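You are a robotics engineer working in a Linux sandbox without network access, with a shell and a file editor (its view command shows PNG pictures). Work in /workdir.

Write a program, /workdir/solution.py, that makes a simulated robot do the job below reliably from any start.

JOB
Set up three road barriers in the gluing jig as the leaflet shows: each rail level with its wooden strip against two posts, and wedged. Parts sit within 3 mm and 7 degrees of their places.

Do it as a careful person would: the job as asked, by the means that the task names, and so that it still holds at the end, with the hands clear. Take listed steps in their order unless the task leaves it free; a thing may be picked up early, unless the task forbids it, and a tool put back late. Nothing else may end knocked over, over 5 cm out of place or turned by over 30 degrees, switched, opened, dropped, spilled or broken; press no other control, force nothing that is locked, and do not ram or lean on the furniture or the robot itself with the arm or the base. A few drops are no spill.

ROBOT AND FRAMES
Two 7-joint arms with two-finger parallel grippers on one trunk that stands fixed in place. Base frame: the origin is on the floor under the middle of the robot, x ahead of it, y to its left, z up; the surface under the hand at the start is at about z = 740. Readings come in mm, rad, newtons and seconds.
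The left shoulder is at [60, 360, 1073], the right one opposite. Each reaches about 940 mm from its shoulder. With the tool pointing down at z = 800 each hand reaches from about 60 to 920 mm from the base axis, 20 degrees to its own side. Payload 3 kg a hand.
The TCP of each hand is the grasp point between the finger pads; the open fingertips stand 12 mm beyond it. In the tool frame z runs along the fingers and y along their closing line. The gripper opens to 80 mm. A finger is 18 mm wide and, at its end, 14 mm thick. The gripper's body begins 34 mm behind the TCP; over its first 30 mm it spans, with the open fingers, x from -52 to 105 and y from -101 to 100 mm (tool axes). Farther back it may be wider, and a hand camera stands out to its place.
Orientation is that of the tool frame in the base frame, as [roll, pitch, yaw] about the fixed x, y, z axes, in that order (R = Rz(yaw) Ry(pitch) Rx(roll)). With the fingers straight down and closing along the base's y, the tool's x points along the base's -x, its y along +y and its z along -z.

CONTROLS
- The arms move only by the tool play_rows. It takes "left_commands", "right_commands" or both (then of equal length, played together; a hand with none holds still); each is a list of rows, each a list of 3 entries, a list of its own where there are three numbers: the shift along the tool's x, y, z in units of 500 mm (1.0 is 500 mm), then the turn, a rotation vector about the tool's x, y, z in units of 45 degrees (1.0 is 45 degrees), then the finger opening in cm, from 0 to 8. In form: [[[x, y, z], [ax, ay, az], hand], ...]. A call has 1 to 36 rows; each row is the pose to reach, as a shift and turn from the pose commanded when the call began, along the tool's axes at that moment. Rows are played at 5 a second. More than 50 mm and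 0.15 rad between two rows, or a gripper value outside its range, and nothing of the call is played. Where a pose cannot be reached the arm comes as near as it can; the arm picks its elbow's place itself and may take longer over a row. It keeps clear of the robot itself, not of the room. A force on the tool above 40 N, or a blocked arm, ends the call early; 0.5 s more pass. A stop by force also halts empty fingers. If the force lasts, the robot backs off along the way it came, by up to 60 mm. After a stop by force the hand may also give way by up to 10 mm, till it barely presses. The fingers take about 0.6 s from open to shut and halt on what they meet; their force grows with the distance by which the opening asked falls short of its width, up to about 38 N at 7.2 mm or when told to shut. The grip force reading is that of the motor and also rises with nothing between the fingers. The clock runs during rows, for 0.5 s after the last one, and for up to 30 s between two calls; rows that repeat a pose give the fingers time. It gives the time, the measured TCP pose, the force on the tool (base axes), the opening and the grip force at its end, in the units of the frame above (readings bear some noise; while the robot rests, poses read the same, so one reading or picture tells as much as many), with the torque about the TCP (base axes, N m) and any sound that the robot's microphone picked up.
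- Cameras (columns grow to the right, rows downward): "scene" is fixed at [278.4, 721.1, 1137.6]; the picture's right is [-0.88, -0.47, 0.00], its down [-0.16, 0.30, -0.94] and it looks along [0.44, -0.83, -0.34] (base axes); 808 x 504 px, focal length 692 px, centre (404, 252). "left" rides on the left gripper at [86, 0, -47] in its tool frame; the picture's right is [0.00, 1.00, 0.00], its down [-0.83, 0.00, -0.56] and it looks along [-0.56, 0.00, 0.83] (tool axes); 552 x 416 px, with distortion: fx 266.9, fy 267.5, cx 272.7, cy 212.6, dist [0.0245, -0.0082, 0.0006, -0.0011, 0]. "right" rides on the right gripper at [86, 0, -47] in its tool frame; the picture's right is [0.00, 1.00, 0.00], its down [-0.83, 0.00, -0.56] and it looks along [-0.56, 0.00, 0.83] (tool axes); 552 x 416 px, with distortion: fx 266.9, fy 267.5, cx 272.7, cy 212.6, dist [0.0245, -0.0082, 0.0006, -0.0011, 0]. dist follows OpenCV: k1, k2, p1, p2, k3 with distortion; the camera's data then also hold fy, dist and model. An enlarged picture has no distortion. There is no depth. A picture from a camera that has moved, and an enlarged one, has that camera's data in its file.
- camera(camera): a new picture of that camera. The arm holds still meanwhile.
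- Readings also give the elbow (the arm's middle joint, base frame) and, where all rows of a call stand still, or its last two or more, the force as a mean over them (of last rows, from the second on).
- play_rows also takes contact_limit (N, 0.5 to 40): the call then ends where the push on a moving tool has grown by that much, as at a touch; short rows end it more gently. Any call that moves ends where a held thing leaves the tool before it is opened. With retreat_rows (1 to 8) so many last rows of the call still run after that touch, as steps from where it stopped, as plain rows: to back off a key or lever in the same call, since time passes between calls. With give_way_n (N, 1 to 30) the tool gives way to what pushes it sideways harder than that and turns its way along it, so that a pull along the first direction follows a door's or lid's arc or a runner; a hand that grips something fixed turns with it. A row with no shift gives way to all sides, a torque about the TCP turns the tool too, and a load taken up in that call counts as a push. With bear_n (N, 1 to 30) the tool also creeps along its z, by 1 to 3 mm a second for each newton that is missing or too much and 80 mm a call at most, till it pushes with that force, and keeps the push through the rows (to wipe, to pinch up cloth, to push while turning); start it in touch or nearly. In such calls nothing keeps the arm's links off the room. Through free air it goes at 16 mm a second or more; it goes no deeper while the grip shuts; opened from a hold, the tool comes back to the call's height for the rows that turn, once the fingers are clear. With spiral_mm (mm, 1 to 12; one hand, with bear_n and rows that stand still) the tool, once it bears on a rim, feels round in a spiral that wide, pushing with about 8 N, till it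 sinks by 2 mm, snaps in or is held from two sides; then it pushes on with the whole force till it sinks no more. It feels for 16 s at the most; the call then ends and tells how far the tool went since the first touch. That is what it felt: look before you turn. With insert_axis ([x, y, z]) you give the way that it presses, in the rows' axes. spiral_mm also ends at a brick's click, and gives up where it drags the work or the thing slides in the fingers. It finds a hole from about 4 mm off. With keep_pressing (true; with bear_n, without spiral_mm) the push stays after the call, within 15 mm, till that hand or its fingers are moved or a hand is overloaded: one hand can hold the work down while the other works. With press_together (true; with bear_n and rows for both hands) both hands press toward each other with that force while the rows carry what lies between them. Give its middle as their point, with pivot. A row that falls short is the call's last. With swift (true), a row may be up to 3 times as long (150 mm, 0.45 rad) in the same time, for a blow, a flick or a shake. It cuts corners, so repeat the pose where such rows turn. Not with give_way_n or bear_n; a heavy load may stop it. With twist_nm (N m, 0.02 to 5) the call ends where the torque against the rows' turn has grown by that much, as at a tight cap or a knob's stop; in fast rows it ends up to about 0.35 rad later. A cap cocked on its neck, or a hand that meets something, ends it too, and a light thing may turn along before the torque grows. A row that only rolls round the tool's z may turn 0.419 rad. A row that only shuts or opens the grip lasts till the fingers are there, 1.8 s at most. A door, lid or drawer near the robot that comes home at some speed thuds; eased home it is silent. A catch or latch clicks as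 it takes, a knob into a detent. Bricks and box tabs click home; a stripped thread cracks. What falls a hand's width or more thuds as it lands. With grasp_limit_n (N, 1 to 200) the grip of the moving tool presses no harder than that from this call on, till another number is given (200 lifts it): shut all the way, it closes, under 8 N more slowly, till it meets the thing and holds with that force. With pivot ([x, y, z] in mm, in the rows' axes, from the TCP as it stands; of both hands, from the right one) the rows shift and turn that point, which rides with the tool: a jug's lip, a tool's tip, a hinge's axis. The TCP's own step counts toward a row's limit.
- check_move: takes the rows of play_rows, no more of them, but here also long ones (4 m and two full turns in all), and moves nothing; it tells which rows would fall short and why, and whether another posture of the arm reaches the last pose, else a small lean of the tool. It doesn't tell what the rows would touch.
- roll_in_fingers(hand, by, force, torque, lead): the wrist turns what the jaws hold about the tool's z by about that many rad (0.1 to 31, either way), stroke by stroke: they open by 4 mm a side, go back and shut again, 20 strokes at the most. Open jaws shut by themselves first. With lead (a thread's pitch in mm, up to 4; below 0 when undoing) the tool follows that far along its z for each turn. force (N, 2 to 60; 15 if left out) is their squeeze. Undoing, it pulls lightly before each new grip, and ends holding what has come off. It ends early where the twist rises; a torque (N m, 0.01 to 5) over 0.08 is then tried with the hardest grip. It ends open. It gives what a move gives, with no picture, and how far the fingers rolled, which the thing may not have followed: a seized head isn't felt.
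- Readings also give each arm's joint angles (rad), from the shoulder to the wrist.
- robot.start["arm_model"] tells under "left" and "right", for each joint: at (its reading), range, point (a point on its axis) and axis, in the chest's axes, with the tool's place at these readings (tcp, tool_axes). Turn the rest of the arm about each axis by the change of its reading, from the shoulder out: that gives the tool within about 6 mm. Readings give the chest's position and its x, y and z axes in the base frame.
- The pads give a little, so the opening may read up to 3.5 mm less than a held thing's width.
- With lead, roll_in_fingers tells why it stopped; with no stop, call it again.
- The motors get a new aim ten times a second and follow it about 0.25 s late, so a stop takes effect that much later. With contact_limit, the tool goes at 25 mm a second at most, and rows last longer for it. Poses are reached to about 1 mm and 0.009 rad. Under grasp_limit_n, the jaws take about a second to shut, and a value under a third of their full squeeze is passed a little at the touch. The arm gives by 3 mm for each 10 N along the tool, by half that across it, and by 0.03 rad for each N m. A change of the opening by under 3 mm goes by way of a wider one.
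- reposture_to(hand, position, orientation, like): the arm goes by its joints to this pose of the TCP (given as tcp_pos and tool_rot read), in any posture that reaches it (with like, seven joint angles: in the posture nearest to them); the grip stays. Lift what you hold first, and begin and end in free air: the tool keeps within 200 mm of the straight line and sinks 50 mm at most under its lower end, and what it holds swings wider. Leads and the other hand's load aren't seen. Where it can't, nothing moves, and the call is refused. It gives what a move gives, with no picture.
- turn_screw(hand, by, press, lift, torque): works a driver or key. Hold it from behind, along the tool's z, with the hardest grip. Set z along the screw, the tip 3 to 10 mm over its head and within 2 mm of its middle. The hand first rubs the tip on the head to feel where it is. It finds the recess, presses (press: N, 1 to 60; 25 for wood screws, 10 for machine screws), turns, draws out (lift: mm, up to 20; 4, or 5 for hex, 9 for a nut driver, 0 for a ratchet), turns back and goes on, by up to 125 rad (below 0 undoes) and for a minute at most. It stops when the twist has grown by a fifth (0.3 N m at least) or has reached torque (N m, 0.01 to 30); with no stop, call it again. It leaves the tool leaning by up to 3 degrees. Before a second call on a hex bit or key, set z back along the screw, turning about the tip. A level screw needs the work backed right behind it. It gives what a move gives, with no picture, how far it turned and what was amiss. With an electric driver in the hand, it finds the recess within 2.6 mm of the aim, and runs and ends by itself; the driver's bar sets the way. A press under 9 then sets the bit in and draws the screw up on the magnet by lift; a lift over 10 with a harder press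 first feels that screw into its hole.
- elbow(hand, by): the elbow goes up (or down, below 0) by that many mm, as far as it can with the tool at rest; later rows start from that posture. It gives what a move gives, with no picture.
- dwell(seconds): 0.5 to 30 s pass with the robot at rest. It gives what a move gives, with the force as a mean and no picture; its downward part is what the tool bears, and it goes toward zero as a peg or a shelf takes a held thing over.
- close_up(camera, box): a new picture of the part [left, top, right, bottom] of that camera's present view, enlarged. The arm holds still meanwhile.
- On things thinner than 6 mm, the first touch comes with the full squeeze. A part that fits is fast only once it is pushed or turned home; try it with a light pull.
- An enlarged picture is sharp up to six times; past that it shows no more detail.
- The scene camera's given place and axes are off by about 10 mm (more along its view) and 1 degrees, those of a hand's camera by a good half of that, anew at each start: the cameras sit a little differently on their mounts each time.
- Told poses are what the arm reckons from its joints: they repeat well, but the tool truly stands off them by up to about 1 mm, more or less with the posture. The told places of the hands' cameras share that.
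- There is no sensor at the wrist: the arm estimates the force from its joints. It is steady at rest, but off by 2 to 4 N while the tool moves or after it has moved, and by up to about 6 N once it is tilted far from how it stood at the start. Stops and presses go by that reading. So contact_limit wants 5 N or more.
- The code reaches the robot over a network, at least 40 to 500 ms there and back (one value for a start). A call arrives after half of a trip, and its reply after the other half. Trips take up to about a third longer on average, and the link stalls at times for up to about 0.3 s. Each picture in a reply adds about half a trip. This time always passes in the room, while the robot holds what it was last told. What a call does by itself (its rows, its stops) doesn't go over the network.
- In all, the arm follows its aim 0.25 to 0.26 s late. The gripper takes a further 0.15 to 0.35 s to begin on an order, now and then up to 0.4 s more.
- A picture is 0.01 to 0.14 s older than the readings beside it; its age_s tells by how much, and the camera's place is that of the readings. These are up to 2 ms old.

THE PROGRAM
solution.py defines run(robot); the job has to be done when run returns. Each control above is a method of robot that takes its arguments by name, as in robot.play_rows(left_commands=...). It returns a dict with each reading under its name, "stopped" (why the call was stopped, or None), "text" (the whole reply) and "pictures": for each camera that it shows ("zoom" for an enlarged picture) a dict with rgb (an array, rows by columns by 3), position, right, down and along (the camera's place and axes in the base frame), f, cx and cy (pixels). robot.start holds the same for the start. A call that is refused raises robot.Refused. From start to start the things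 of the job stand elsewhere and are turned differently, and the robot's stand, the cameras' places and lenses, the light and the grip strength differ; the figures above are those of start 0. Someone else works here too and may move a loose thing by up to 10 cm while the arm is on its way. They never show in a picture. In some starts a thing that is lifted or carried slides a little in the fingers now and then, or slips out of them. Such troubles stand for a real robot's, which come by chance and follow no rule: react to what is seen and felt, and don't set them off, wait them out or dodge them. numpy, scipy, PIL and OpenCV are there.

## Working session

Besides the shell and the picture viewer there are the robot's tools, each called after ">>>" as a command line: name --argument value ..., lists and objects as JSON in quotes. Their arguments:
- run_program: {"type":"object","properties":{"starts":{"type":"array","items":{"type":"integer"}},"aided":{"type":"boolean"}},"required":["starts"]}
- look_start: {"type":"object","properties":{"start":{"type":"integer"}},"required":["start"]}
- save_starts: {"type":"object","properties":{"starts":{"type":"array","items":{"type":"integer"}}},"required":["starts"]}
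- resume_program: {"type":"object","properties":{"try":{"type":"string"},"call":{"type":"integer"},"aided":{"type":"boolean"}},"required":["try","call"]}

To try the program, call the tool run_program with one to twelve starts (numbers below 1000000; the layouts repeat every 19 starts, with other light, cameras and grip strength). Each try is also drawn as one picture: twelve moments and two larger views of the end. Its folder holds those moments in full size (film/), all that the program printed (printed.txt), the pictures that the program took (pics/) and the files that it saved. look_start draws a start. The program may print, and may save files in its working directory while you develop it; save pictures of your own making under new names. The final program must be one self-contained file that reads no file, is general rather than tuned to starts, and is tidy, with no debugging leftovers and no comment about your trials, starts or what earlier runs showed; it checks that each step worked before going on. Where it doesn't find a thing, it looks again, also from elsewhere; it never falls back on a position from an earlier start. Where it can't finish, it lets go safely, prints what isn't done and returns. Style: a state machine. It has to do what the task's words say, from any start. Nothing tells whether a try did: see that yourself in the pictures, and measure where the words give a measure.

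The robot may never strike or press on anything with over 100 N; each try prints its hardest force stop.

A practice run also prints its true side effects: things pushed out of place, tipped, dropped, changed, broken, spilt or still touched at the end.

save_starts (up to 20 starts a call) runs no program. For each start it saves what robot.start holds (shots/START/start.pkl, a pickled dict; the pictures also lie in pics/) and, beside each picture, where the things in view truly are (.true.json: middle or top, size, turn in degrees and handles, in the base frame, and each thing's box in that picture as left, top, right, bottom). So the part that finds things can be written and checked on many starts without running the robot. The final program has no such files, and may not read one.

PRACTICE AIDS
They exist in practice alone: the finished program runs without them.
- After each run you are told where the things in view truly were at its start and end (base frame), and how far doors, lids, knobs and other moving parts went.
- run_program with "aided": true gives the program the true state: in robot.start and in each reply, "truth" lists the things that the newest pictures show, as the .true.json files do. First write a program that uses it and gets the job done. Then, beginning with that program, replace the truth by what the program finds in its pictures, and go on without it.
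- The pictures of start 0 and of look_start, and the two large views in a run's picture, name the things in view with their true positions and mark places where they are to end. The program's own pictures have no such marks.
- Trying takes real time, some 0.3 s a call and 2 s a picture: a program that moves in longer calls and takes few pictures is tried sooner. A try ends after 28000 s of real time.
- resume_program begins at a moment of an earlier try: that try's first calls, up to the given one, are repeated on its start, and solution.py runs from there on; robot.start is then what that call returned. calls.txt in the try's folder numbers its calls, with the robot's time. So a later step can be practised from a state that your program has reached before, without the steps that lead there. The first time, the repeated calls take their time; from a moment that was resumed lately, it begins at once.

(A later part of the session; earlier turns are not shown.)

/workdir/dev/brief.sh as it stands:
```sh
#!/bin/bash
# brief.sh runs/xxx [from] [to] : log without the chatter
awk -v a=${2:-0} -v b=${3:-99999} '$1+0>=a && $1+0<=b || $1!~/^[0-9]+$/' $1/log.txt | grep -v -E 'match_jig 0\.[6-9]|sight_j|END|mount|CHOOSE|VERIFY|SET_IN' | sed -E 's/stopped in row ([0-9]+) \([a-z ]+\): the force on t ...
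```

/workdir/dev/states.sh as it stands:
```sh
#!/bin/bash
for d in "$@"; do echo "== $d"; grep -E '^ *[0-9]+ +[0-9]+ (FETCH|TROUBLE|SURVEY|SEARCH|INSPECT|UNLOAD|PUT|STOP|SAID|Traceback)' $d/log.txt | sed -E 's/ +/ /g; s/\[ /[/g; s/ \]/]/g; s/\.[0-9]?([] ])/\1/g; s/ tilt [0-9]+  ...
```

>>> run_program --starts '[38,41,42,44,27,28,29,30,31,55,37,51]' --aided true

```text
start 38: the program ran to its end; ended at 1168 s after 574 calls; force stops 0; side effects: none; picture: runs/025_start38/film.png
truly, at the start (base frame, mm): gluing jig middle [740.0, -120.0, 763.0], turned -90.0 degrees; large barrier post middle [602.0, 284.0, 759.0], turned -3.0 degrees; large barrier post middle [654.0, 135.0, 767.0], turned 52.0 degrees; large barrier rail middle [612.0, -476.0, 743.0], turned 88.0 degrees; red wedge middle [673.0, 80.0, 774.0], turned -90.0 degrees; large barrier post middle [819.0, 334.0, 759.0], turned 165.0 degrees; large barrier post middle [740.0, 153.0, 767.0], turned -88.0 degrees; large barrier rail middle [679.0, -441.0, 751.0], turned 89.0 degrees; red wedge middle [738.0, 80.0, 774.0], turned -89.0 degrees; large barrier post middle [815.0, 257.0, 767.0], turned 85.0 degrees; large barrier post middle [810.0, 153.0, 767.0], turned -94.0 degrees; large barrier rail middle [747.0, -397.0, 764.0], turned -91.0 degrees; red wedge middle [756.0, 83.0, 774.0], turned -82.0 degrees; post board middle [740.0, 155.0, 755.0], turned -90.0 degrees; rail board middle [742.0, -396.0, 754.0], turned -91.0 degrees; green rag middle [727.0, 426.0, 761.0], its own corners [[732.0, 486.0, 742.0], [645.0, 451.0, 742.0], [802.0, 447.0, 764.0], [829.0, 438.0, 741.0]], 24% lying open
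truly, at the end (base frame, mm): gluing jig middle [740.0, -120.0, 763.0], turned -90.0 degrees; large barrier post middle [816.0, -50.0, 776.0], turned 90.0 degrees; large barrier post middle [816.0, -190.0, 776.0], turned 90.0 degrees; large barrier rail middle [737.0, -120.0, 784.0], turned 90.0 degrees; red wedge middle [791.0, -120.0, 783.0], turned -90.0 degrees; large barrier post middle [752.0, -50.0, 776.0], turned 90.0 degrees; large barrier post middle [752.0, -190.0, 776.0], turned 90.0 degrees; large barrier rail middle [673.0, -120.0, 784.0], turned 90.0 degrees; red wedge middle [727.0, -120.0, 783.0], turned -90.0 degrees; large barrier post middle [688.0, -190.0, 776.0], turned 90.0 degrees; large barrier post middle [688.0, -50.0, 776.0], turned -90.0 degrees; large barrier rail middle [801.0, -120.0, 784.0], turned -90.0 degrees; red wedge middle [663.0, -120.0, 783.0], turned -90.0 degrees; rail board middle [743.0, -397.0, 754.0], turned -91.0 degrees
All three barriers are set up and wedged.
real s 1468 troubles 0 wall -740

start 41: the program ran to its end; ended at 3424 s after 1541 calls; force stops 0; side effects: none; picture: runs/025_start41/film.png
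truly, at the start (base frame, mm): gluing jig middle [649.0, -67.0, 763.0], turned -94.0 degrees; large barrier post middle [483.0, 293.0, 759.0], turned -51.0 degrees; large barrier post middle [514.0, 212.0, 763.0], turned 115.0 degrees; large barrier rail middle [457.0, -323.0, 743.0], turned 126.0 degrees; red wedge middle [461.0, 181.0, 766.0], turned -44.0 degrees; large barrier post middle [630.0, 362.0, 759.0], turned 108.0 degrees; large barrier post middle [640.0, 203.0, 767.0], turned -88.0 degrees; large barrier rail middle [603.0, -376.0, 764.0], turned -94.0 degrees; red wedge middle [677.0, 112.0, 774.0], turned 104.0 degrees; large barrier post middle [747.0, 331.0, 763.0], turned -130.0 degrees; large barrier post middle [727.0, 189.0, 767.0], turned 111.0 degrees; large barrier rail middle [648.0, -380.0, 764.0], turned -94.0 degrees; red wedge middle [788.0, 134.0, 745.0], turned 108.0 degrees; rail board middle [643.0, -379.0, 754.0], turned -94.0 degrees; post board middle [640.0, 205.0, 755.0], turned -90.0 degrees; green rag middle [627.0, 476.0, 761.0], its own corners [[632.0, 536.0, 742.0], [545.0, 501.0, 742.0], [702.0, 497.0, 764.0], [729.0, 488.0, 741.0]], 24% lying open
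truly, at the end (base frame, mm): gluing jig middle [649.0, -67.0, 763.0], turned -94.0 degrees; large barrier post middle [730.0, -3.0, 776.0], turned -94.0 degrees; large barrier post middle [720.0, -143.0, 776.0], turned 86.0 degrees; large barrier rail middle [582.0, -62.0, 784.0], turned -94.0 degrees; red wedge middle [699.0, -70.0, 783.0], turned -94.0 degrees; large barrier post middle [656.0, -138.0, 776.0], turned 86.0 degrees; large barrier post middle [603.0, 6.0, 776.0], turned -94.0 degrees; large barrier rail middle [646.0, -67.0, 784.0], turned -94.0 degrees; red wedge middle [636.0, -66.0, 783.0], turned -94.0 degrees; large barrier post middle [592.0, -133.0, 776.0], turned 86.0 degrees; large barrier post middle [666.0, 2.0, 776.0], turned 86.0 degrees; large barrier rail middle [710.0, -71.0, 784.0], turned -94.0 degrees; red wedge middle [440.0, 19.0, 745.0], turned 60.0 degrees; rail board middle [643.0, -379.0, 754.0], turned -94.0 degrees; green rag middle [627.0, 476.0, 761.0], its own corners [[632.0, 536.0, 742.0], [545.0, 501.0, 742.0], [702.0, 497.0, 764.0], [729.0, 488.0, 741.0]], 24% lying open; finished sample barrier middle [721.0, -385.0, 767.0], turned -94.0 degrees
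Not done: 1 of 3 wedges are not in place.
real s 2853 troubles 30 wall -687

start 42: the program ran to its end; ended at 976 s after 562 calls; force stops 0; side effects: none; picture: runs/025_start42/film.png
truly, at the start (base frame, mm): gluing jig middle [640.0, -70.0, 763.0], turned -90.0 degrees; large barrier post middle [456.0, 138.0, 759.0], turned 26.0 degrees; large barrier post middle [570.0, 203.0, 767.0], turned -93.0 degrees; large barrier rail middle [541.0, -383.0, 751.0], turned -105.0 degrees; red wedge middle [520.0, 125.0, 766.0], turned -150.0 degrees; large barrier post middle [699.0, 389.0, 759.0], turned -23.0 degrees; large barrier post middle [640.0, 203.0, 767.0], turned -88.0 degrees; large barrier rail middle [595.0, -345.0, 764.0], turned -92.0 degrees; red wedge middle [613.0, 134.0, 774.0], turned 24.0 degrees; large barrier post middle [724.0, 325.0, 765.0], turned 16.0 degrees; large barrier post middle [763.0, 208.0, 763.0], turned 51.0 degrees; large barrier rail middle [640.0, -347.0, 764.0], turned -92.0 degrees; red wedge middle [697.0, 175.0, 774.0], turned -42.0 degrees; post board middle [640.0, 205.0, 755.0], turned -90.0 degrees; green rag middle [627.0, 476.0, 761.0], its own corners [[632.0, 536.0, 742.0], [545.0, 501.0, 742.0], [702.0, 497.0, 764.0], [729.0, 488.0, 741.0]], 24% lying open; rail board middle [635.0, -347.0, 754.0], turned -92.0 degrees
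truly, at the end (base frame, mm): gluing jig middle [606.0, -72.0, 763.0], turned -90.0 degrees; large barrier post middle [683.0, -142.0, 776.0], turned 90.0 degrees; large barrier post middle [619.0, -142.0, 776.0], turned -90.0 degrees; large barrier rail middle [540.0, -72.0, 784.0], turned -90.0 degrees; red wedge middle [657.0, -72.0, 783.0], turned -90.0 degrees; large barrier post middle [683.0, -3.0, 776.0], turned -90.0 degrees; large barrier post middle [619.0, -2.0, 776.0], turned -90.0 degrees; large barrier rail middle [668.0, -73.0, 784.0], turned -90.0 degrees; red wedge middle [528.0, -72.0, 783.0], turned -90.0 degrees; large barrier post middle [554.0, -142.0, 776.0], turned -90.0 degrees; large barrier post middle [555.0, -2.0, 776.0], turned -90.0 degrees; large barrier rail middle [603.0, -72.0, 784.0], turned -90.0 degrees; red wedge middle [593.0, -72.0, 783.0], turned -90.0 degrees; rail board middle [634.0, -347.0, 754.0], turned -92.0 degrees; green rag middle [627.0, 476.0, 761.0], its own corners [[632.0, 536.0, 742.0], [545.0, 501.0, 742.0], [702.0, 497.0, 764.0], [729.0, 488.0, 741.0]], 24% lying open; finished sample barrier middle [712.0, -350.0, 767.0], turned -92.0 degrees
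All three barriers are set up and wedged.
real s 1353 troubles 0 wall -688

start 44: the program ran to its end; ended at 868 s after 542 calls; force stops 0; side effects: none; picture: runs/025_start44/film.png
truly, at the start (base frame, mm): gluing jig middle [690.0, -70.0, 763.0], turned -90.0 degrees; large barrier post middle [465.0, 202.0, 759.0], turned 78.0 degrees; large barrier post middle [535.0, 133.0, 759.0], turned -67.0 degrees; large barrier rail middle [501.0, -343.0, 743.0], turned 37.0 degrees; red wedge middle [612.0, 73.0, 766.0], turned 6.0 degrees; large barrier post middle [697.0, 341.0, 763.0], turned 130.0 degrees; large barrier post middle [690.0, 203.0, 767.0], turned -88.0 degrees; large barrier rail middle [646.0, -355.0, 764.0], turned -100.0 degrees; red wedge middle [674.0, 82.0, 766.0], turned -2.0 degrees; large barrier post middle [769.0, 330.0, 764.0], turned 68.0 degrees; large barrier post middle [788.0, 208.0, 767.0], turned 79.0 degrees; large barrier rail middle [690.0, -363.0, 764.0], turned -100.0 degrees; red wedge middle [714.0, 110.0, 774.0], turned 36.0 degrees; post board middle [690.0, 205.0, 755.0], turned -90.0 degrees; rail board middle [685.0, -362.0, 754.0], turned -100.0 degrees; finished sample barrier middle [762.0, -376.0, 767.0], turned -100.0 degrees
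truly, at the end (base frame, mm): gluing jig middle [690.0, -70.0, 763.0], turned -90.0 degrees; large barrier post middle [766.0, -140.0, 776.0], turned 90.0 degrees; large barrier post middle [702.0, -140.0, 776.0], turned -90.0 degrees; large barrier rail middle [623.0, -69.0, 784.0], turned 90.0 degrees; red wedge middle [677.0, -70.0, 783.0], turned -90.0 degrees; large barrier post middle [638.0, 0.0, 776.0], turned 90.0 degrees; large barrier post middle [702.0, 0.0, 776.0], turned -90.0 degrees; large barrier rail middle [687.0, -70.0, 784.0], turned -90.0 degrees; red wedge middle [741.0, -69.0, 783.0], turned -90.0 degrees; large barrier post middle [766.0, 0.0, 776.0], turned -90.0 degrees; large barrier post middle [638.0, -140.0, 776.0], turned 90.0 degrees; large barrier rail middle [751.0, -70.0, 784.0], turned -90.0 degrees; red wedge middle [612.0, -70.0, 783.0], turned -90.0 degrees; rail board middle [685.0, -362.0, 754.0], turned -101.0 degrees; green rag middle [677.0, 476.0, 761.0], its own corners [[681.0, 537.0, 742.0], [595.0, 501.0, 742.0], [751.0, 497.0, 764.0], [779.0, 489.0, 741.0]], 24% lying open; finished sample barrier middle [761.0, -376.0, 767.0], turned -100.0 degrees
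All three barriers are set up and wedged.
real s 1226 troubles 0 wall -688

start 27: the program ran to its end; ended at 917 s after 534 calls; force stops 0; side effects: none; picture: runs/025_start27/film.png
truly, at the start (base frame, mm): gluing jig middle [640.0, -70.0, 763.0], turned -90.0 degrees; large barrier post middle [506.0, 349.0, 759.0], turned 82.0 degrees; large barrier post middle [570.0, 203.0, 767.0], turned -93.0 degrees; large barrier rail middle [477.0, -262.0, 743.0], turned -94.0 degrees; red wedge middle [573.0, 130.0, 774.0], turned -90.0 degrees; large barrier post middle [611.0, 382.0, 759.0], turned -137.0 degrees; large barrier post middle [645.0, 236.0, 767.0], turned 35.0 degrees; large barrier rail middle [603.0, -345.0, 764.0], turned -91.0 degrees; red wedge middle [638.0, 130.0, 774.0], turned -90.0 degrees; large barrier post middle [733.0, 376.0, 759.0], turned -34.0 degrees; large barrier post middle [775.0, 242.0, 759.0], turned -116.0 degrees; large barrier rail middle [648.0, -346.0, 764.0], turned -91.0 degrees; red wedge middle [774.0, 161.0, 766.0], turned -121.0 degrees; finished sample barrier middle [721.0, -347.0, 767.0], turned -91.0 degrees; rail board middle [643.0, -345.0, 754.0], turned -91.0 degrees; green rag middle [627.0, 476.0, 761.0], its own corners [[631.0, 537.0, 742.0], [545.0, 501.0, 742.0], [701.0, 497.0, 764.0], [729.0, 489.0, 741.0]], 24% lying open
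truly, at the end (base frame, mm): gluing jig middle [640.0, -70.0, 763.0], turned -90.0 degrees; large barrier post middle [588.0, 0.0, 776.0], turned -90.0 degrees; large barrier post middle [716.0, -139.0, 776.0], turned -90.0 degrees; large barrier rail middle [573.0, -70.0, 784.0], turned -90.0 degrees; red wedge middle [562.0, -70.0, 783.0], turned -90.0 degrees; large barrier post middle [652.0, -140.0, 776.0], turned 90.0 degrees; large barrier post middle [652.0, 0.0, 776.0], turned -90.0 degrees; large barrier rail middle [701.0, -70.0, 784.0], turned -90.0 degrees; red wedge middle [627.0, -70.0, 783.0], turned -90.0 degrees; large barrier post middle [716.0, 0.0, 776.0], turned -90.0 degrees; large barrier post middle [588.0, -139.0, 776.0], turned 90.0 degrees; large barrier rail middle [637.0, -70.0, 784.0], turned -90.0 degrees; red wedge middle [691.0, -70.0, 783.0], turned -90.0 degrees; rail board middle [643.0, -346.0, 754.0], turned -91.0 degrees; green rag middle [627.0, 476.0, 761.0], its own corners [[631.0, 537.0, 742.0], [545.0, 501.0, 742.0], [701.0, 497.0, 764.0], [729.0, 489.0, 741.0]], 24% lying open; finished sample barrier middle [721.0, -347.0, 767.0], turned -91.0 degrees
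All three barriers are set up and wedged.
real s 1293 troubles 0 wall -688

start 28: the program ran to its end; ended at 943 s after 560 calls; force stops 0; side effects: none; picture: runs/025_start28/film.png
truly, at the start (base frame, mm): gluing jig middle [690.0, -120.0, 763.0], turned -90.0 degrees; large barrier post middle [591.0, 280.0, 764.0], turned -140.0 degrees; large barrier post middle [589.0, 169.0, 767.0], turned -29.0 degrees; large barrier rail middle [528.0, -493.0, 748.0], turned -137.0 degrees; red wedge middle [638.0, 34.0, 766.0], turned -164.0 degrees; large barrier post middle [689.0, 326.0, 759.0], turned -136.0 degrees; large barrier post middle [690.0, 153.0, 767.0], turned -88.0 degrees; large barrier rail middle [557.0, -345.0, 750.0], turned -25.0 degrees; red wedge middle [709.0, 50.0, 774.0], turned 136.0 degrees; large barrier post middle [785.0, 248.0, 767.0], turned 63.0 degrees; large barrier post middle [760.0, 188.0, 767.0], turned 2.0 degrees; large barrier rail middle [695.0, -425.0, 764.0], turned -87.0 degrees; red wedge middle [823.0, 70.0, 766.0], turned 102.0 degrees; post board middle [690.0, 155.0, 755.0], turned -90.0 degrees; green rag middle [677.0, 426.0, 761.0], its own corners [[682.0, 486.0, 742.0], [595.0, 451.0, 742.0], [752.0, 447.0, 764.0], [779.0, 438.0, 741.0]], 24% lying open; rail board middle [690.0, -425.0, 754.0], turned -87.0 degrees
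truly, at the end (base frame, mm): gluing jig middle [690.0, -120.0, 763.0], turned -90.0 degrees; large barrier post middle [702.0, -190.0, 776.0], turned -90.0 degrees; large barrier post middle [766.0, -190.0, 776.0], turned 90.0 degrees; large barrier rail middle [623.0, -120.0, 784.0], turned -90.0 degrees; red wedge middle [740.0, -120.0, 783.0], turned -90.0 degrees; large barrier post middle [702.0, -50.0, 776.0], turned 90.0 degrees; large barrier post middle [638.0, -50.0, 776.0], turned -90.0 degrees; large barrier rail middle [687.0, -120.0, 784.0], turned 90.0 degrees; red wedge middle [677.0, -120.0, 783.0], turned -90.0 degrees; large barrier post middle [638.0, -190.0, 776.0], turned -90.0 degrees; large barrier post middle [766.0, -50.0, 776.0], turned -90.0 degrees; large barrier rail middle [751.0, -120.0, 784.0], turned -90.0 degrees; red wedge middle [613.0, -120.0, 783.0], turned -90.0 degrees; rail board middle [690.0, -425.0, 754.0], turned -87.0 degrees; green rag middle [677.0, 426.0, 761.0], its own corners [[682.0, 486.0, 742.0], [595.0, 451.0, 742.0], [752.0, 447.0, 764.0], [779.0, 438.0, 741.0]], 24% lying open
All three barriers are set up and wedged.
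real s 1320 troubles 0 wall -738

start 29: the program ran to its end; ended at 863 s after 539 calls; force stops 0; side effects: none; picture: runs/025_start29/film.png
truly, at the start (base frame, mm): gluing jig middle [640.0, -70.0, 763.0], turned -90.0 degrees; large barrier post middle [578.0, 371.0, 759.0], turned 22.0 degrees; large barrier post middle [542.0, 213.0, 767.0], turned 177.0 degrees; large barrier rail middle [464.0, -285.0, 743.0], turned 86.0 degrees; red wedge middle [573.0, 130.0, 774.0], turned -90.0 degrees; large barrier post middle [622.0, 299.0, 767.0], turned 112.0 degrees; large barrier post middle [640.0, 203.0, 767.0], turned -88.0 degrees; large barrier rail middle [534.0, -313.0, 751.0], turned -72.0 degrees; red wedge middle [638.0, 130.0, 774.0], turned -90.0 degrees; large barrier post middle [715.0, 395.0, 759.0], turned 140.0 degrees; large barrier post middle [740.0, 194.0, 767.0], turned 116.0 degrees; large barrier rail middle [645.0, -355.0, 764.0], turned -90.0 degrees; red wedge middle [794.0, 172.0, 766.0], turned -72.0 degrees; post board middle [640.0, 205.0, 755.0], turned -90.0 degrees; rail board middle [640.0, -355.0, 754.0], turned -90.0 degrees; green rag middle [627.0, 476.0, 761.0], its own corners [[632.0, 536.0, 742.0], [545.0, 501.0, 742.0], [702.0, 497.0, 764.0], [729.0, 488.0, 741.0]], 24% lying open
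truly, at the end (base frame, mm): gluing jig middle [640.0, -70.0, 763.0], turned -90.0 degrees; large barrier post middle [716.0, 0.0, 776.0], turned -90.0 degrees; large barrier post middle [716.0, -140.0, 776.0], turned -90.0 degrees; large barrier rail middle [637.0, -70.0, 784.0], turned 90.0 degrees; red wedge middle [627.0, -70.0, 783.0], turned -90.0 degrees; large barrier post middle [588.0, -140.0, 776.0], turned 90.0 degrees; large barrier post middle [588.0, 0.0, 776.0], turned -90.0 degrees; large barrier rail middle [573.0, -71.0, 784.0], turned -90.0 degrees; red wedge middle [691.0, -70.0, 783.0], turned -90.0 degrees; large barrier post middle [652.0, -140.0, 776.0], turned 90.0 degrees; large barrier post middle [652.0, 0.0, 776.0], turned 90.0 degrees; large barrier rail middle [701.0, -70.0, 784.0], turned -90.0 degrees; red wedge middle [563.0, -70.0, 783.0], turned -90.0 degrees; rail board middle [645.0, -355.0, 754.0], turned -90.0 degrees; green rag middle [627.0, 476.0, 761.0], its own corners [[632.0, 536.0, 742.0], [545.0, 501.0, 742.0], [702.0, 497.0, 764.0], [729.0, 488.0, 741.0]], 24% lying open; finished sample barrier middle [721.0, -355.0, 767.0], turned -90.0 degrees
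All three barriers are set up and wedged.
real s 1224 troubles 0 wall -688

start 30: the program ran to its end; ended at 1116 s after 655 calls; force stops 0; side effects: none; picture: runs/025_start30/film.png
truly, at the start (base frame, mm): gluing jig middle [790.0, -20.0, 763.0], turned -90.0 degrees; large barrier post middle [673.0, 313.0, 764.0], turned -5.0 degrees; large barrier post middle [633.0, 183.0, 759.0], turned 148.0 degrees; large barrier rail middle [666.0, -166.0, 743.0], turned -1.0 degrees; red wedge middle [729.0, 211.0, 774.0], turned 39.0 degrees; large barrier post middle [750.0, 420.0, 759.0], turned -163.0 degrees; large barrier post middle [792.0, 266.0, 767.0], turned -9.0 degrees; large barrier rail middle [750.0, -305.0, 764.0], turned -90.0 degrees; red wedge middle [754.0, 132.0, 766.0], turned -29.0 degrees; large barrier post middle [860.0, 327.0, 767.0], turned -87.0 degrees; large barrier post middle [860.0, 253.0, 767.0], turned -94.0 degrees; large barrier rail middle [795.0, -305.0, 764.0], turned -90.0 degrees; red wedge middle [853.0, 180.0, 774.0], turned -90.0 degrees; rail board middle [790.0, -305.0, 754.0], turned -90.0 degrees; finished sample barrier middle [868.0, -305.0, 767.0], turned -90.0 degrees; post board middle [790.0, 255.0, 755.0], turned -90.0 degrees
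truly, at the end (base frame, mm): gluing jig middle [752.0, -22.0, 763.0], turned -90.0 degrees; large barrier post middle [764.0, -93.0, 776.0], turned 90.0 degrees; large barrier post middle [700.0, -92.0, 776.0], turned 90.0 degrees; large barrier rail middle [685.0, -22.0, 784.0], turned 90.0 degrees; red wedge middle [674.0, -22.0, 783.0], turned -90.0 degrees; large barrier post middle [765.0, 48.0, 776.0], turned 90.0 degrees; large barrier post middle [828.0, 48.0, 776.0], turned -90.0 degrees; large barrier rail middle [749.0, -22.0, 784.0], turned -90.0 degrees; red wedge middle [739.0, -22.0, 783.0], turned -90.0 degrees; large barrier post middle [828.0, -92.0, 776.0], turned 90.0 degrees; large barrier post middle [700.0, 48.0, 776.0], turned -91.0 degrees; large barrier rail middle [813.0, -22.0, 784.0], turned -90.0 degrees; red wedge middle [803.0, -23.0, 783.0], turned -90.0 degrees
All three barriers are set up and wedged.
real s 1388 troubles 0 wall -643

start 31: the program ran to its end; ended at 2778 s after 1550 calls; force stops 0; side effects: none; picture: runs/025_start31/film.png
truly, at the start (base frame, mm): gluing jig middle [673.0, -114.0, 763.0], turned 75.0 degrees; large barrier post middle [623.0, 306.0, 759.0], turned -99.0 degrees; large barrier post middle [502.0, 80.0, 759.0], turned 7.0 degrees; large barrier rail middle [545.0, -382.0, 748.0], turned -58.0 degrees; red wedge middle [592.0, 55.0, 774.0], turned -22.0 degrees; large barrier post middle [695.0, 328.0, 759.0], turned 173.0 degrees; large barrier post middle [720.0, 149.0, 767.0], turned -13.0 degrees; large barrier rail middle [650.0, -405.0, 764.0], turned -90.0 degrees; red wedge middle [688.0, 80.0, 774.0], turned -90.0 degrees; large barrier post middle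 [765.0, 287.0, 763.0], turned 34.0 degrees; large barrier post middle [803.0, 142.0, 765.0], turned -102.0 degrees; large barrier rail middle [724.0, -498.0, 751.0], turned -98.0 degrees; red wedge middle [808.0, 73.0, 766.0], turned 77.0 degrees; post board middle [690.0, 155.0, 755.0], turned -90.0 degrees; rail board middle [690.0, -405.0, 754.0], turned -90.0 degrees; green rag middle [677.0, 426.0, 761.0], its own corners [[681.0, 487.0, 742.0], [595.0, 451.0, 742.0], [751.0, 447.0, 764.0], [779.0, 439.0, 741.0]], 24% lying open
truly, at the end (base frame, mm): gluing jig middle [673.0, -114.0, 763.0], turned 75.0 degrees; large barrier post middle [618.0, -26.0, 776.0], turned 75.0 degrees; large barrier post middle [741.0, -60.0, 776.0], turned 75.0 degrees; large barrier rail middle [614.0, -97.0, 784.0], turned 75.0 degrees; red wedge middle [625.0, -101.0, 783.0], turned 75.0 degrees; large barrier post middle [679.0, -43.0, 776.0], turned 75.0 degrees; large barrier post middle [705.0, -195.0, 776.0], turned -105.0 degrees; large barrier rail middle [738.0, -132.0, 784.0], turned 75.0 degrees; red wedge middle [748.0, -135.0, 783.0], turned 75.0 degrees; large barrier post middle [643.0, -178.0, 776.0], turned -105.0 degrees; large barrier post middle [581.0, -161.0, 776.0], turned -105.0 degrees; large barrier rail middle [676.0, -115.0, 784.0], turned -105.0 degrees; red wedge middle [686.0, -118.0, 783.0], turned 75.0 degrees; post board middle [690.0, 155.0, 755.0], turned -90.0 degrees; barrier leaflet middle [992.0, -65.0, 873.0], turned -93.0 degrees; rail board middle [690.0, -405.0, 754.0], turned -90.0 degrees
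DEV TIME LIMIT
real s 3008 troubles 0 wall -745

start 55: the program ran to its end; ended at 1729 s after 898 calls; force stops 0; side effects: none; picture: runs/025_start55/film.png
truly, at the start (base frame, mm): gluing jig middle [790.0, -170.0, 763.0], turned -90.0 degrees; large barrier post middle [601.0, 101.0, 759.0], turned -175.0 degrees; large barrier post middle [670.0, 62.0, 763.0], turned 98.0 degrees; large barrier rail middle [667.0, -407.0, 750.0], turned 19.0 degrees; red wedge middle [598.0, 4.0, 766.0], turned 154.0 degrees; large barrier post middle [719.0, 159.0, 767.0], turned 36.0 degrees; large barrier post middle [790.0, 103.0, 767.0], turned -88.0 degrees; large barrier rail middle [727.0, -320.0, 743.0], turned -180.0 degrees; red wedge middle [788.0, 30.0, 774.0], turned -90.0 degrees; large barrier post middle [771.0, 276.0, 759.0], turned 143.0 degrees; large barrier post middle [860.0, 103.0, 767.0], turned -94.0 degrees; large barrier rail middle [795.0, -455.0, 764.0], turned -90.0 degrees; red wedge middle [853.0, 30.0, 774.0], turned -90.0 degrees; post board middle [790.0, 105.0, 755.0], turned -90.0 degrees; green rag middle [777.0, 376.0, 761.0], its own corners [[782.0, 436.0, 742.0], [695.0, 401.0, 742.0], [852.0, 397.0, 764.0], [879.0, 388.0, 741.0]], 24% lying open; rail board middle [790.0, -455.0, 754.0], turned -90.0 degrees
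truly, at the end (base frame, mm): gluing jig middle [761.0, -171.0, 763.0], turned -90.0 degrees; large barrier post middle [837.0, -241.0, 776.0], turned -90.0 degrees; large barrier post middle [837.0, -101.0, 776.0], turned -90.0 degrees; large barrier rail middle [694.0, -170.0, 784.0], turned 90.0 degrees; red wedge middle [683.0, -171.0, 783.0], turned -90.0 degrees; large barrier post middle [773.0, -241.0, 776.0], turned 90.0 degrees; large barrier post middle [773.0, -101.0, 776.0], turned -90.0 degrees; large barrier rail middle [758.0, -171.0, 784.0], turned 90.0 degrees; red wedge middle [811.0, -171.0, 783.0], turned -90.0 degrees; large barrier post middle [709.0, -241.0, 776.0], turned -90.0 degrees; large barrier post middle [709.0, -105.0, 778.0], turned -91.0 degrees; large barrier rail middle [822.0, -171.0, 784.0], turned -90.0 degrees; red wedge middle [747.0, -170.0, 783.0], turned -90.0 degrees
All three barriers are set up and wedged.
real s 1919 troubles 5 wall -784

start 37: the program ran to its end; ended at 1450 s after 759 calls; force stops 0; side effects: none; picture: runs/025_start37/film.png
truly, at the start (base frame, mm): gluing jig middle [690.0, -120.0, 763.0], turned -90.0 degrees; large barrier post middle [536.0, 290.0, 759.0], turned -160.0 degrees; large barrier post middle [588.0, 135.0, 767.0], turned 153.0 degrees; large barrier rail middle [537.0, -397.0, 748.0], turned -48.0 degrees; red wedge middle [593.0, 54.0, 774.0], turned 129.0 degrees; large barrier post middle [731.0, 340.0, 759.0], turned -117.0 degrees; large barrier post middle [690.0, 153.0, 767.0], turned -88.0 degrees; large barrier rail middle [647.0, -414.0, 764.0], turned -84.0 degrees; red wedge middle [694.0, 20.0, 756.0], turned 178.0 degrees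; large barrier post middle [832.0, 192.0, 759.0], turned -36.0 degrees; large barrier post middle [789.0, 127.0, 767.0], turned 7.0 degrees; large barrier rail middle [690.0, -364.0, 758.0], turned 87.0 degrees; red wedge middle [753.0, 80.0, 774.0], turned -90.0 degrees; green rag middle [677.0, 426.0, 761.0], its own corners [[682.0, 486.0, 742.0], [595.0, 451.0, 742.0], [752.0, 447.0, 764.0], [779.0, 438.0, 741.0]], 24% lying open; post board middle [690.0, 155.0, 755.0], turned -90.0 degrees; rail board middle [687.0, -409.0, 754.0], turned -84.0 degrees
truly, at the end (base frame, mm): gluing jig middle [690.0, -120.0, 763.0], turned -90.0 degrees; large barrier post middle [766.0, -50.0, 776.0], turned -90.0 degrees; large barrier post middle [766.0, -190.0, 776.0], turned -90.0 degrees; large barrier rail middle [623.0, -120.0, 784.0], turned 90.0 degrees; red wedge middle [677.0, -120.0, 783.0], turned -90.0 degrees; large barrier post middle [638.0, -50.0, 776.0], turned 90.0 degrees; large barrier post middle [702.0, -190.0, 776.0], turned -90.0 degrees; large barrier rail middle [751.0, -120.0, 784.0], turned -90.0 degrees; red wedge middle [740.0, -120.0, 783.0], turned -90.0 degrees; large barrier post middle [638.0, -190.0, 776.0], turned -90.0 degrees; large barrier post middle [702.0, -50.0, 776.0], turned -90.0 degrees; large barrier rail middle [687.0, -120.0, 784.0], turned -90.0 degrees; red wedge middle [612.0, -120.0, 783.0], turned -90.0 degrees; rail board middle [685.0, -409.0, 754.0], turned -84.0 degrees; green rag middle [677.0, 426.0, 761.0], its own corners [[682.0, 486.0, 742.0], [595.0, 451.0, 742.0], [752.0, 447.0, 764.0], [779.0, 438.0, 741.0]], 24% lying open; finished sample barrier middle [763.0, -401.0, 767.0], turned -84.0 degrees
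All three barriers are set up and wedged.
real s 1729 troubles 2 wall -738

start 51: the program ran to its end; ended at 1439 s after 699 calls; force stops 0; side effects: none; picture: runs/025_start51/film.png
truly, at the start (base frame, mm): gluing jig middle [640.0, 30.0, 763.0], turned -90.0 degrees; large barrier post middle [528.0, 385.0, 765.0], turned -100.0 degrees; large barrier post middle [517.0, 287.0, 763.0], turned 117.0 degrees; large barrier rail middle [521.0, -241.0, 743.0], turned -87.0 degrees; red wedge middle [501.0, 224.0, 745.0], turned -117.0 degrees; large barrier post middle [665.0, 401.0, 767.0], turned -45.0 degrees; large barrier post middle [640.0, 303.0, 767.0], turned -88.0 degrees; large barrier rail middle [603.0, -259.0, 764.0], turned -90.0 degrees; red wedge middle [617.0, 181.0, 766.0], turned 1.0 degrees; large barrier post middle [897.0, 329.0, 759.0], turned 23.0 degrees; large barrier post middle [710.0, 303.0, 767.0], turned -94.0 degrees; large barrier rail middle [648.0, -259.0, 764.0], turned -90.0 degrees; red wedge middle [693.0, 179.0, 766.0], turned -156.0 degrees; post board middle [640.0, 305.0, 755.0], turned -90.0 degrees; green rag middle [627.0, 576.0, 761.0], its own corners [[631.0, 637.0, 742.0], [545.0, 601.0, 742.0], [701.0, 597.0, 764.0], [729.0, 589.0, 741.0]], 24% lying open; rail board middle [643.0, -259.0, 754.0], turned -90.0 degrees
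truly, at the end (base frame, mm): gluing jig middle [640.0, 30.0, 763.0], turned -90.0 degrees; large barrier post middle [588.0, -40.0, 776.0], turned 90.0 degrees; large barrier post middle [716.0, 100.0, 776.0], turned 90.0 degrees; large barrier rail middle [573.0, 30.0, 784.0], turned -90.0 degrees; red wedge middle [562.0, 30.0, 783.0], turned -90.0 degrees; large barrier post middle [716.0, -40.0, 776.0], turned -90.0 degrees; large barrier post middle [652.0, -40.0, 776.0], turned -90.0 degrees; large barrier rail middle [701.0, 31.0, 784.0], turned -90.0 degrees; red wedge middle [691.0, 31.0, 783.0], turned -90.0 degrees; large barrier post middle [588.0, 100.0, 776.0], turned -90.0 degrees; large barrier post middle [652.0, 100.0, 776.0], turned -90.0 degrees; large barrier rail middle [637.0, 31.0, 784.0], turned -90.0 degrees; red wedge middle [626.0, 30.0, 783.0], turned -90.0 degrees; rail board middle [645.0, -259.0, 754.0], turned -90.0 degrees; green rag middle [627.0, 576.0, 761.0], its own corners [[631.0, 637.0, 742.0], [545.0, 601.0, 742.0], [701.0, 597.0, 764.0], [729.0, 589.0, 741.0]], 24% lying open; finished sample barrier middle [722.0, -260.0, 767.0], turned -90.0 degrees
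All three barriers are set up and wedged.
real s 1505 troubles 1 wall -587
```

```bash
cd /workdir; dev/states.sh runs/025_start41 | head -70
```

```text
== runs/025_start41
100 SURVEY
161 left post [482 294 758] d 1 cost 3 open 36 place 1
184 right post [513 212 764] tilt 10 yaw 24 d 1 cost 6 open 36 lean 17 place 0
215 left post [727 190 766] d 1 cost 3 open 36 place 3
241 left post [629 363 758] d 1 cost 3 open 36 place 2
264 left post [639 204 766] d 1 cost 3 open 36 place 5
270 TROUBLE the fingers did not close on the post
282 SEARCH
294 left post [586 222 766] d 0 cost 3 open 36 place 5
317 left post [747 332 762] tilt 16 yaw -39 d 1 cost 4 open 36 lean 16 place 4
342 INSPECT
350 right rail [649 -378 764] d 1 cost 4 open 21 place 6
376 INSPECT
388 right rail [603 -375 766] tilt 1 yaw -3 d 2 cost 4 open 21 lean 1 place 7
414 INSPECT
426 right rail [457 -322 743] tilt 90 yaw -143 d 0 cost 41 open 35 place 8 HANDOVER
469 INSPECT
480 right wedge [461 181 766] d 0 cost 3 open 38 place 9
504 left wedge [677 112 774] d 0 cost 7 open 38 place 10
533 left wedge [788 134 744] tilt 84 yaw -162 d 0 cost 57 open 38 lean 6 place None
553 SEARCH
560 right wedge [440 19 744] tilt 84 yaw -209 d 0 cost 75 open 38 lean 24 place None
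571 TROUBLE the fingers met something above the wedge
586 SEARCH
598 right wedge [440 19 744] tilt 84 yaw -209 d 0 cost 100 open 38 lean 24 place None
606 TROUBLE the fingers met something above the wedge
621 SEARCH
632 right wedge [440 20 744] tilt 84 yaw -210 d 1 cost 125 open 38 lean 24 place None
640 TROUBLE the fingers met something above the wedge
655 SEARCH
667 right wedge [440 19 744] tilt 84 yaw -210 d 0 cost 150 open 38 lean 24 place None
675 TROUBLE the fingers met something above the wedge
690 SEARCH
702 right wedge [440 19 744] tilt 84 yaw -209 d 0 cost 175 open 38 lean 24 place None
710 TROUBLE the fingers met something above the wedge
725 SEARCH
737 right wedge [440 19 744] tilt 84 yaw -209 d 0 cost 200 open 38 lean 24 place None
745 TROUBLE the fingers met something above the wedge
760 SEARCH
772 right wedge [440 19 744] tilt 84 yaw -209 d 0 cost 225 open 38 lean 24 place None
779 TROUBLE the fingers met something above the wedge
794 SEARCH
806 right wedge [440 19 744] tilt 84 yaw -209 d 0 cost 249 open 38 lean 24 place None
813 TROUBLE the fingers met something above the wedge
827 SEARCH
839 right wedge [440 19 744] tilt 84 yaw -209 d 0 cost 275 open 38 lean 24 place None
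846 TROUBLE the fingers met something above the wedge
860 SEARCH
874 right wedge [440 19 744] tilt 84 yaw -210 d 0 cost 299 open 38 lean 24 place None
882 TROUBLE the fingers met something above the wedge
897 SEARCH
909 right wedge [440 19 744] tilt 84 yaw -209 d 0 cost 324 open 38 lean 24 place None
916 TROUBLE the fingers met something above the wedge
931 SEARCH
943 right wedge [440 19 744] tilt 84 yaw -209 d 0 cost 349 open 38 lean 24 place None
950 TROUBLE the fingers met something above the wedge
964 SEARCH
976 right wedge [440 19 744] tilt 84 yaw -209 d 0 cost 374 open 38 lean 24 place None
983 TROUBLE the fingers met something above the wedge
997 SEARCH
1011 right wedge [440 19 744] tilt 84 yaw -209 d 0 cost 399 open 38 lean 24 place None
1019 TROUBLE the fingers met something above the wedge
1034 SEARCH
1045 right wedge [440 19 744] tilt 84 yaw -209 d 0 cost 424 open 38 lean 24 place None
1053 TROUBLE the fingers met something above the wedge
1068 SEARCH
1080 right wedge [440 19 744] tilt 84 yaw -210 d 0 cost 449 open 38 lean 24 place None
1088 TROUBLE the fingers met something above the wedge
1103 SEARCH
```

```bash
cd /workdir; dev/states.sh runs/025_start31 | cut -c1-130 | head -50;  dev/states.sh runs/025_start55; dev/states.sh runs/025_start42; grep -E 'DRAW|CLEAR_BE' runs/025_start42/log.txt
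```

```text
== runs/025_start31
109 SURVEY
164 right post [502 79 759] d 0 cost 3 open 36 place 4
190 right post [720 149 767] d 0 cost 15 open 36 lean 30 place 5
214 left post [694 327 759] d 0 cost 3 open 36 place 2
242 left post [764 287 764] tilt 10 yaw -235 d 1 cost 5 open 36 lean 10 place 3
267 left post [623 305 759] d 0 cost 4 open 36 place 0
292 left post [805 142 763] tilt 18 yaw -191 d 2 cost 55 open 25 lean 5 place None
312 right post [500 19 759] d 0 cost 2 open 36 place 1
340 INSPECT
351 right rail [651 -404 764] d 1 cost 4 open 21 place 8
375 INSPECT
386 right rail [735 -137 784] d 5 cost 3 open 21 lean 1 place 8
390 SEARCH
396 right rail [724 -498 751] tilt 90 yaw -188 d 1 cost 38 open 35 place 7 HANDOVER
440 INSPECT
449 SEARCH
458 right rail [544 -382 750] tilt 88 yaw -148 d 2 cost 41 open 35 lean 3 place 6 HANDOVER
499 INSPECT
508 right wedge [688 80 774] d 0 cost 7 open 38 place 11
533 left wedge [807 73 766] d 0 cost 5 open 38 lean 10 place 10
590 left wedge [592 54 774] d 0 cost 4 open 38 place 9
613 INSPECT
620 SEARCH
627 SURVEY
710 INSPECT
719 SEARCH
726 SURVEY
826 right wedge [686 -116 783] d 1 cost 37 open 38 place None
850 SEARCH
871 SURVEY
900 right wedge [499 19 766] d 0 cost 3 open 38 place 10
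928 INSPECT
941 SEARCH
951 SURVEY
1045 right wedge [686 -117 783] d 0 cost 37 open 38 place None
1069 SEARCH
1090 SURVEY
1146 right wedge [498 18 766] d 0 cost 3 open 38 place 10
1175 INSPECT
1188 SEARCH
1198 SURVEY
1296 right wedge [686 -116 783] d 1 cost 37 open 38 place None
1320 SEARCH
1341 SURVEY
1416 right wedge [499 19 766] d 1 cost 3 open 38 place 10
1442 INSPECT
1453 SEARCH
1463 SURVEY
== runs/025_start55
107 SURVEY
176 INSPECT
187 right post [601 101 758] d 0 cost 4 open 36 place 0
210 right post [670 62 765] tilt 14 yaw -171 d 2 cost 21 open 36 lean 35 place 1
235 right post [719 159 766] d 0 cost 8 open 36 lean 20 place 2
260 left post [790 103 766] d 0 cost 29 open 36 lean 47 place 3
287 left post [772 277 758] d 1 cost 37 open 36 place None
308 right post [500 20 758] d 1 cost 4 open 36 place 4
334 left post [860 103 766] d 1 cost 57 open 25 lean 20 place None
359 right post [500 19 758] d 0 cost 3 open 36 place 5
373 TROUBLE the post is not seen in the fingers
374 STOP stopped in row 1 (right hand): the held thing left the tool; the commanded pose is now the measured one
374 PUT_AWAY
375 TROUBLE the post is no longer in the fingers
389 SEARCH
396 right rail [796 -454 764] d 1 cost 5 open 21 place 6
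406 TROUBLE the rail is no longer in the fingers
419 SEARCH
424 right rail [798 -454 764] d 1 cost 5 open 21 place 6
448 INSPECT
459 right rail [727 -319 743] tilt 90 yaw -269 d 0 cost 59 open 35 place None
480 left rail [500 20 743] tilt 90 yaw -240 d 0 cost 41 open 35 place 7 HANDOVER
524 INSPECT
538 right rail [668 -406 750] tilt 92 yaw -71 d 1 cost 41 open 35 lean 4 place 8 HANDOVER
578 INSPECT
587 right wedge [788 30 774] d 0 cost 7 open 38 lean 20 place 9
610 right wedge [598 3 766] d 0 cost 8 open 38 place 10
618 STOP stopped in row 4 (right hand): the held thing left the tool; the commanded pose is now the measured one
618 TROUBLE the right arm was stopped: stopped in row 4 (right hand): the held thing left the tool; the commanded pose is now the measured one
632 SEARCH
644 left wedge [854 29 774] d 1 cost 47 open 38 lean 30 place None
664 SEARCH
672 right wedge [469 -8 766] d 1 cost 8 open 38 place 10
680 STOP stopped in row 4 (right hand): the held thing left the tool; the commanded pose is now the measured one
680 TROUBLE the right arm was stopped: stopped in row 4 (right hand): the held thing left the tool; the commanded pose is now the measured one
695 SEARCH
703 right wedge [571 17 752] tilt 90 yaw -2 d 0 cost 70 open 28 lean 45 place None
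717 STOP stopped in row 8 (right hand): the held thing left the tool; the commanded pose is now the measured one
722 SEARCH
737 left wedge [562 -23 747] tilt 90 yaw -27 d 0 cost 43 open 38 place None
761 SEARCH
769 left wedge [433 -30 747] tilt 90 yaw -160 d 0 cost 71 open 38 lean 40 place None
790 SEARCH
801 right wedge [440 -40 766] d 1 cost 8 open 38 place 10
824 right wedge [531 20 747] tilt 90 yaw -29 d 1 cost 79 open 38 lean 30 place None
845 SEARCH
856 right wedge [531 19 766] d 0 cost 3 open 38 place 11
885 INSPECT
896 UNLOAD
== runs/025_start42
87 SURVEY
161 INSPECT
173 right post [456 137 758] d 0 cost 3 open 36 place 0
198 left post [700 388 758] d 1 cost 3 open 36 place 1
226 right post [570 202 766] d 0 cost 3 open 36 place 2
253 left post [640 202 766] d 1 cost 3 open 36 place 3
281 left post [724 324 765] tilt 16 yaw -73 d 1 cost 4 open 36 lean 16 place 4
304 left post [764 207 762] tilt 10 yaw -218 d 2 cost 11 open 36 lean 18 place 5
329 INSPECT
336 right rail [595 -346 764] d 1 cost 4 open 21 place 6
363 INSPECT
375 right rail [640 -348 764] d 1 cost 4 open 21 place 7
400 INSPECT
411 right rail [540 -383 751] tilt 90 yaw -14 d 2 cost 40 open 35 place 8 HANDOVER
457 INSPECT
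467 left wedge [520 124 766] d 1 cost 3 open 38 place 9
494 left wedge [698 173 774] d 1 cost 5 open 38 place 10
517 right wedge [613 133 774] d 1 cost 4 open 38 place 11
545 INSPECT
560 UNLOAD
147  499 CLEAR_BEFORE_JIG
147  500 DRAW_JIG
```

```bash
cd /workdir; dev/brief.sh runs/025_start41 533 610 | grep -v -E 'update|track|recognise' | head -50; sed -n '565,573p' runs/025_start41/calls.txt | cut -c1-260
```

```text
533 1216 FETCH left wedge [788.2 134.4 744.7] tilt 84.0 yaw -162.3 | true d 0.5 tilt 84 yaw 198.0 cost 57 grip [4. 0. 24.] w24 open 38 lean 6 place None goal [417. 33. 749.]
535 1223 recheck True 0.77 wedge [787.7 133.6 744.7] tilt 84.0 yaw -162.3 | true d 0.5 tilt 84 yaw 198.0
537 1226 feel left False short [-0.1 -0. 0.2] F [-0.2 0.6 -0.7] w 38.2
539 1229 shut left -> 23.2 F [0.5 0.1 -0.6] grip 28.4
540 1231 feel left False short [-0.3 -0.4 -0.1] F [-0.2 0.9 -1.2] w 23.2
541 1232 SET_DOWN
544 1238 load 2 0.89 wedge [440. 20.1 843.3] tilt 84.4 yaw -209.8 | true d 1.0 tilt 85 yaw 150.0
545 1242 feel left False short [0.5 -0.6 0.] F [-0.9 0.8 -0.4] w 23.2
547 1244 load 2 0.85 wedge [439.9 19.5 756.7] tilt 84.2 yaw -209.8 | true d 0.9 tilt 84 yaw 150.0
548 1246 feel left TOUCH3 short [0. -0.7 5.5] F [0.8 0.8 -0.5] w 23.2
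550 1248 feel left False short [-0.2 -0.4 -0.6] F [-0.3 -0.1 -2.] w 31.2
553 1250 recheck True 0.95 wedge [440.2 19.4 744.7] tilt 84.0 yaw -209.8 | true d 0.5 tilt 84 yaw 150.0
553 1250 SEARCH
556 1254 worth 0.95 wedge [440.2 19.4 744.7] tilt 84.0 yaw -209.8 | true d 0.5 tilt 84 yaw 150.0 moved 0.2 0.2
556 1254 worth 0.92 wedge [440.3 19.8 744.7] tilt 84.0 yaw -209.8 | true d 0.9 tilt 84 yaw 150.0 moved 0.2 0.3
556 1254 worth 0.89 wedge [439.8 19.6 747.2] tilt 90.0 yaw -29.7 | true d 2.2 tilt 84 yaw 150.0 moved 0.2 0.1
556 1254 worth 0.84 wedge [440. 20. 747.2] tilt 90.0 yaw -29.8 | true d 2.4 tilt 84 yaw 150.0 moved 0.2 0.2
556 1254 recheck True 0.92 wedge [440.3 19.8 744.7] tilt 84.0 yaw -209.8 | true d 0.9 tilt 84 yaw 150.0
556 1254 doubts wedge [440.3 19.8 744.7] tilt 84.0 yaw -209.8 | true d 0.9 tilt 84 yaw 150.0
560 1260 worth 0.94 wedge [440.3 19.4 744.7] tilt 84.0 yaw -209.8 | true d 0.6 tilt 84 yaw 150.0 moved 0.4 0.0
560 1260 worth 0.92 wedge [440.1 19.9 744.7] tilt 84.0 yaw -210.0 | true d 0.9 tilt 84 yaw 150.0 moved 0.2 0.0
560 1260 worth 0.86 wedge [439.9 19.6 747.2] tilt 90.0 yaw -29.8 | true d 2.2 tilt 84 yaw 150.0 moved 0.2 0.0
560 1260 worth 0.88 wedge [439.8 20. 747.2] tilt 90.0 yaw -29.9 | true d 2.4 tilt 84 yaw 150.0 moved 0.2 0.0
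560 1264 FETCH right wedge [440.1 19.7 744.7] tilt 84.0 yaw -209.9 | true d 0.8 tilt 84 yaw 150.0 cost 75 grip [2. 0. 38.] w24 open 38 lean 24 place None goal [440. 27. 740.]
566 1273 untwist right q [0.4 -0. -0.3 2.1 -0. 1. -0.4] off 1.1 0.2
569 1277 recheck True 0.81 wedge [440.5 19.9 744.7] tilt 84.0 yaw -209.8 | true d 1.1 tilt 84 yaw 150.0
571 1280 feel right TOUCH8 short [2.6 -1.3 7.3] F [-1.7 0.2 1.3] w 37.4
571 1280 TROUBLE the fingers met something above the wedge
571 1280 RECOVER
572 1282 feel right False short [-0.2 0.8 0.2] F [-1.3 0.4 1.3] w 37.4
573 1284 feel right False short [-0.2 0.3 0.4] F [-1.5 0.1 0.] w 37.4
574 1285 TAKE_STOCK
578 1292 untwist left q [0.3 -0. -0.2 2.1 -0. 1. -0.4] off 0.5 0.3
586 1323 SEARCH
591 1333 untwist left q [0.3 -0. -0.2 2.1 -0. 1. -0.4] off 0.4 0.2
594 1337 worth 0.94 wedge [440.3 19.4 744.7] tilt 84.0 yaw -209.8 | true d 0.6 tilt 84 yaw 150.0 moved 0.5 0.1
594 1337 worth 0.92 wedge [440.1 19.9 744.7] tilt 84.0 yaw -210.0 | true d 0.9 tilt 84 yaw 150.0 moved 0.0 0.0
594 1337 worth 0.92 wedge [439.9 20. 744.7] tilt 84.0 yaw -209.9 | true d 1.1 tilt 84 yaw 150.0 moved 0.2 0.0
594 1337 worth 0.86 wedge [439.9 19.6 747.2] tilt 90.0 yaw -29.8 | true d 2.2 tilt 84 yaw 150.0 moved 0.4 0.0
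594 1337 worth 0.88 wedge [439.8 20. 747.2] tilt 90.0 yaw -29.9 | true d 2.4 tilt 84 yaw 150.0 moved 0.0 0.0
594 1337 worth 0.84 wedge [439.7 20.2 747.2] tilt 90.0 yaw -29.9 | true d 2.5 tilt 84 yaw 150.0 moved 0.3 0.0
594 1337 recheck True 0.92 wedge [439.9 20. 744.7] tilt 84.0 yaw -209.9 | true d 1.1 tilt 84 yaw 150.0
594 1337 doubts wedge [439.9 20. 744.7] tilt 84.0 yaw -209.9 | true d 1.1 tilt 84 yaw 150.0
598 1343 worth 0.94 wedge [440.7 19.3 744.7] tilt 84.0 yaw -209.8 | true d 0.8 tilt 84 yaw 150.0 moved 0.7 0.0
598 1343 worth 0.93 wedge [440. 19.9 744.7] tilt 84.0 yaw -210.0 | true d 0.9 tilt 84 yaw 150.0 moved 0.2 0.0
598 1343 worth 0.88 wedge [440.3 19.5 747.2] tilt 90.0 yaw -29.8 | true d 2.2 tilt 84 yaw 150.0 moved 0.3 0.0
598 1343 worth 0.88 wedge [439.8 20.1 747.2] tilt 90.0 yaw -29.9 | true d 2.4 tilt 84 yaw 150.0 moved 0.5 0.0
598 1347 FETCH right wedge [440.2 19.8 744.7] tilt 84.0 yaw -209.9 | true d 0.8 tilt 84 yaw 150.0 cost 100 grip [2. 0. 38.] w24 open 38 lean 24 place None goal [440. 27. 740.]
604 1358 recheck True 0.85 wedge [440.3 20.1 744.7] tilt 84.0 yaw -209.8 | true d 1.2 tilt 84 yaw 150.0
606 1361 feel right TOUCH8 short [2.8 -2.1 7.8] F [-1.7 -0.8 1.1] w 38.2
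565 1010.3 s play_rows
566 1011.8 s reposture_to
567 1015.1 s play_rows
568 1017.1 s play_rows
569 1017.2 s close_up
570 1019.4 s play_rows
571 1022.7 s play_rows
572 1025.5 s play_rows
573 1030.7 s play_rows
```

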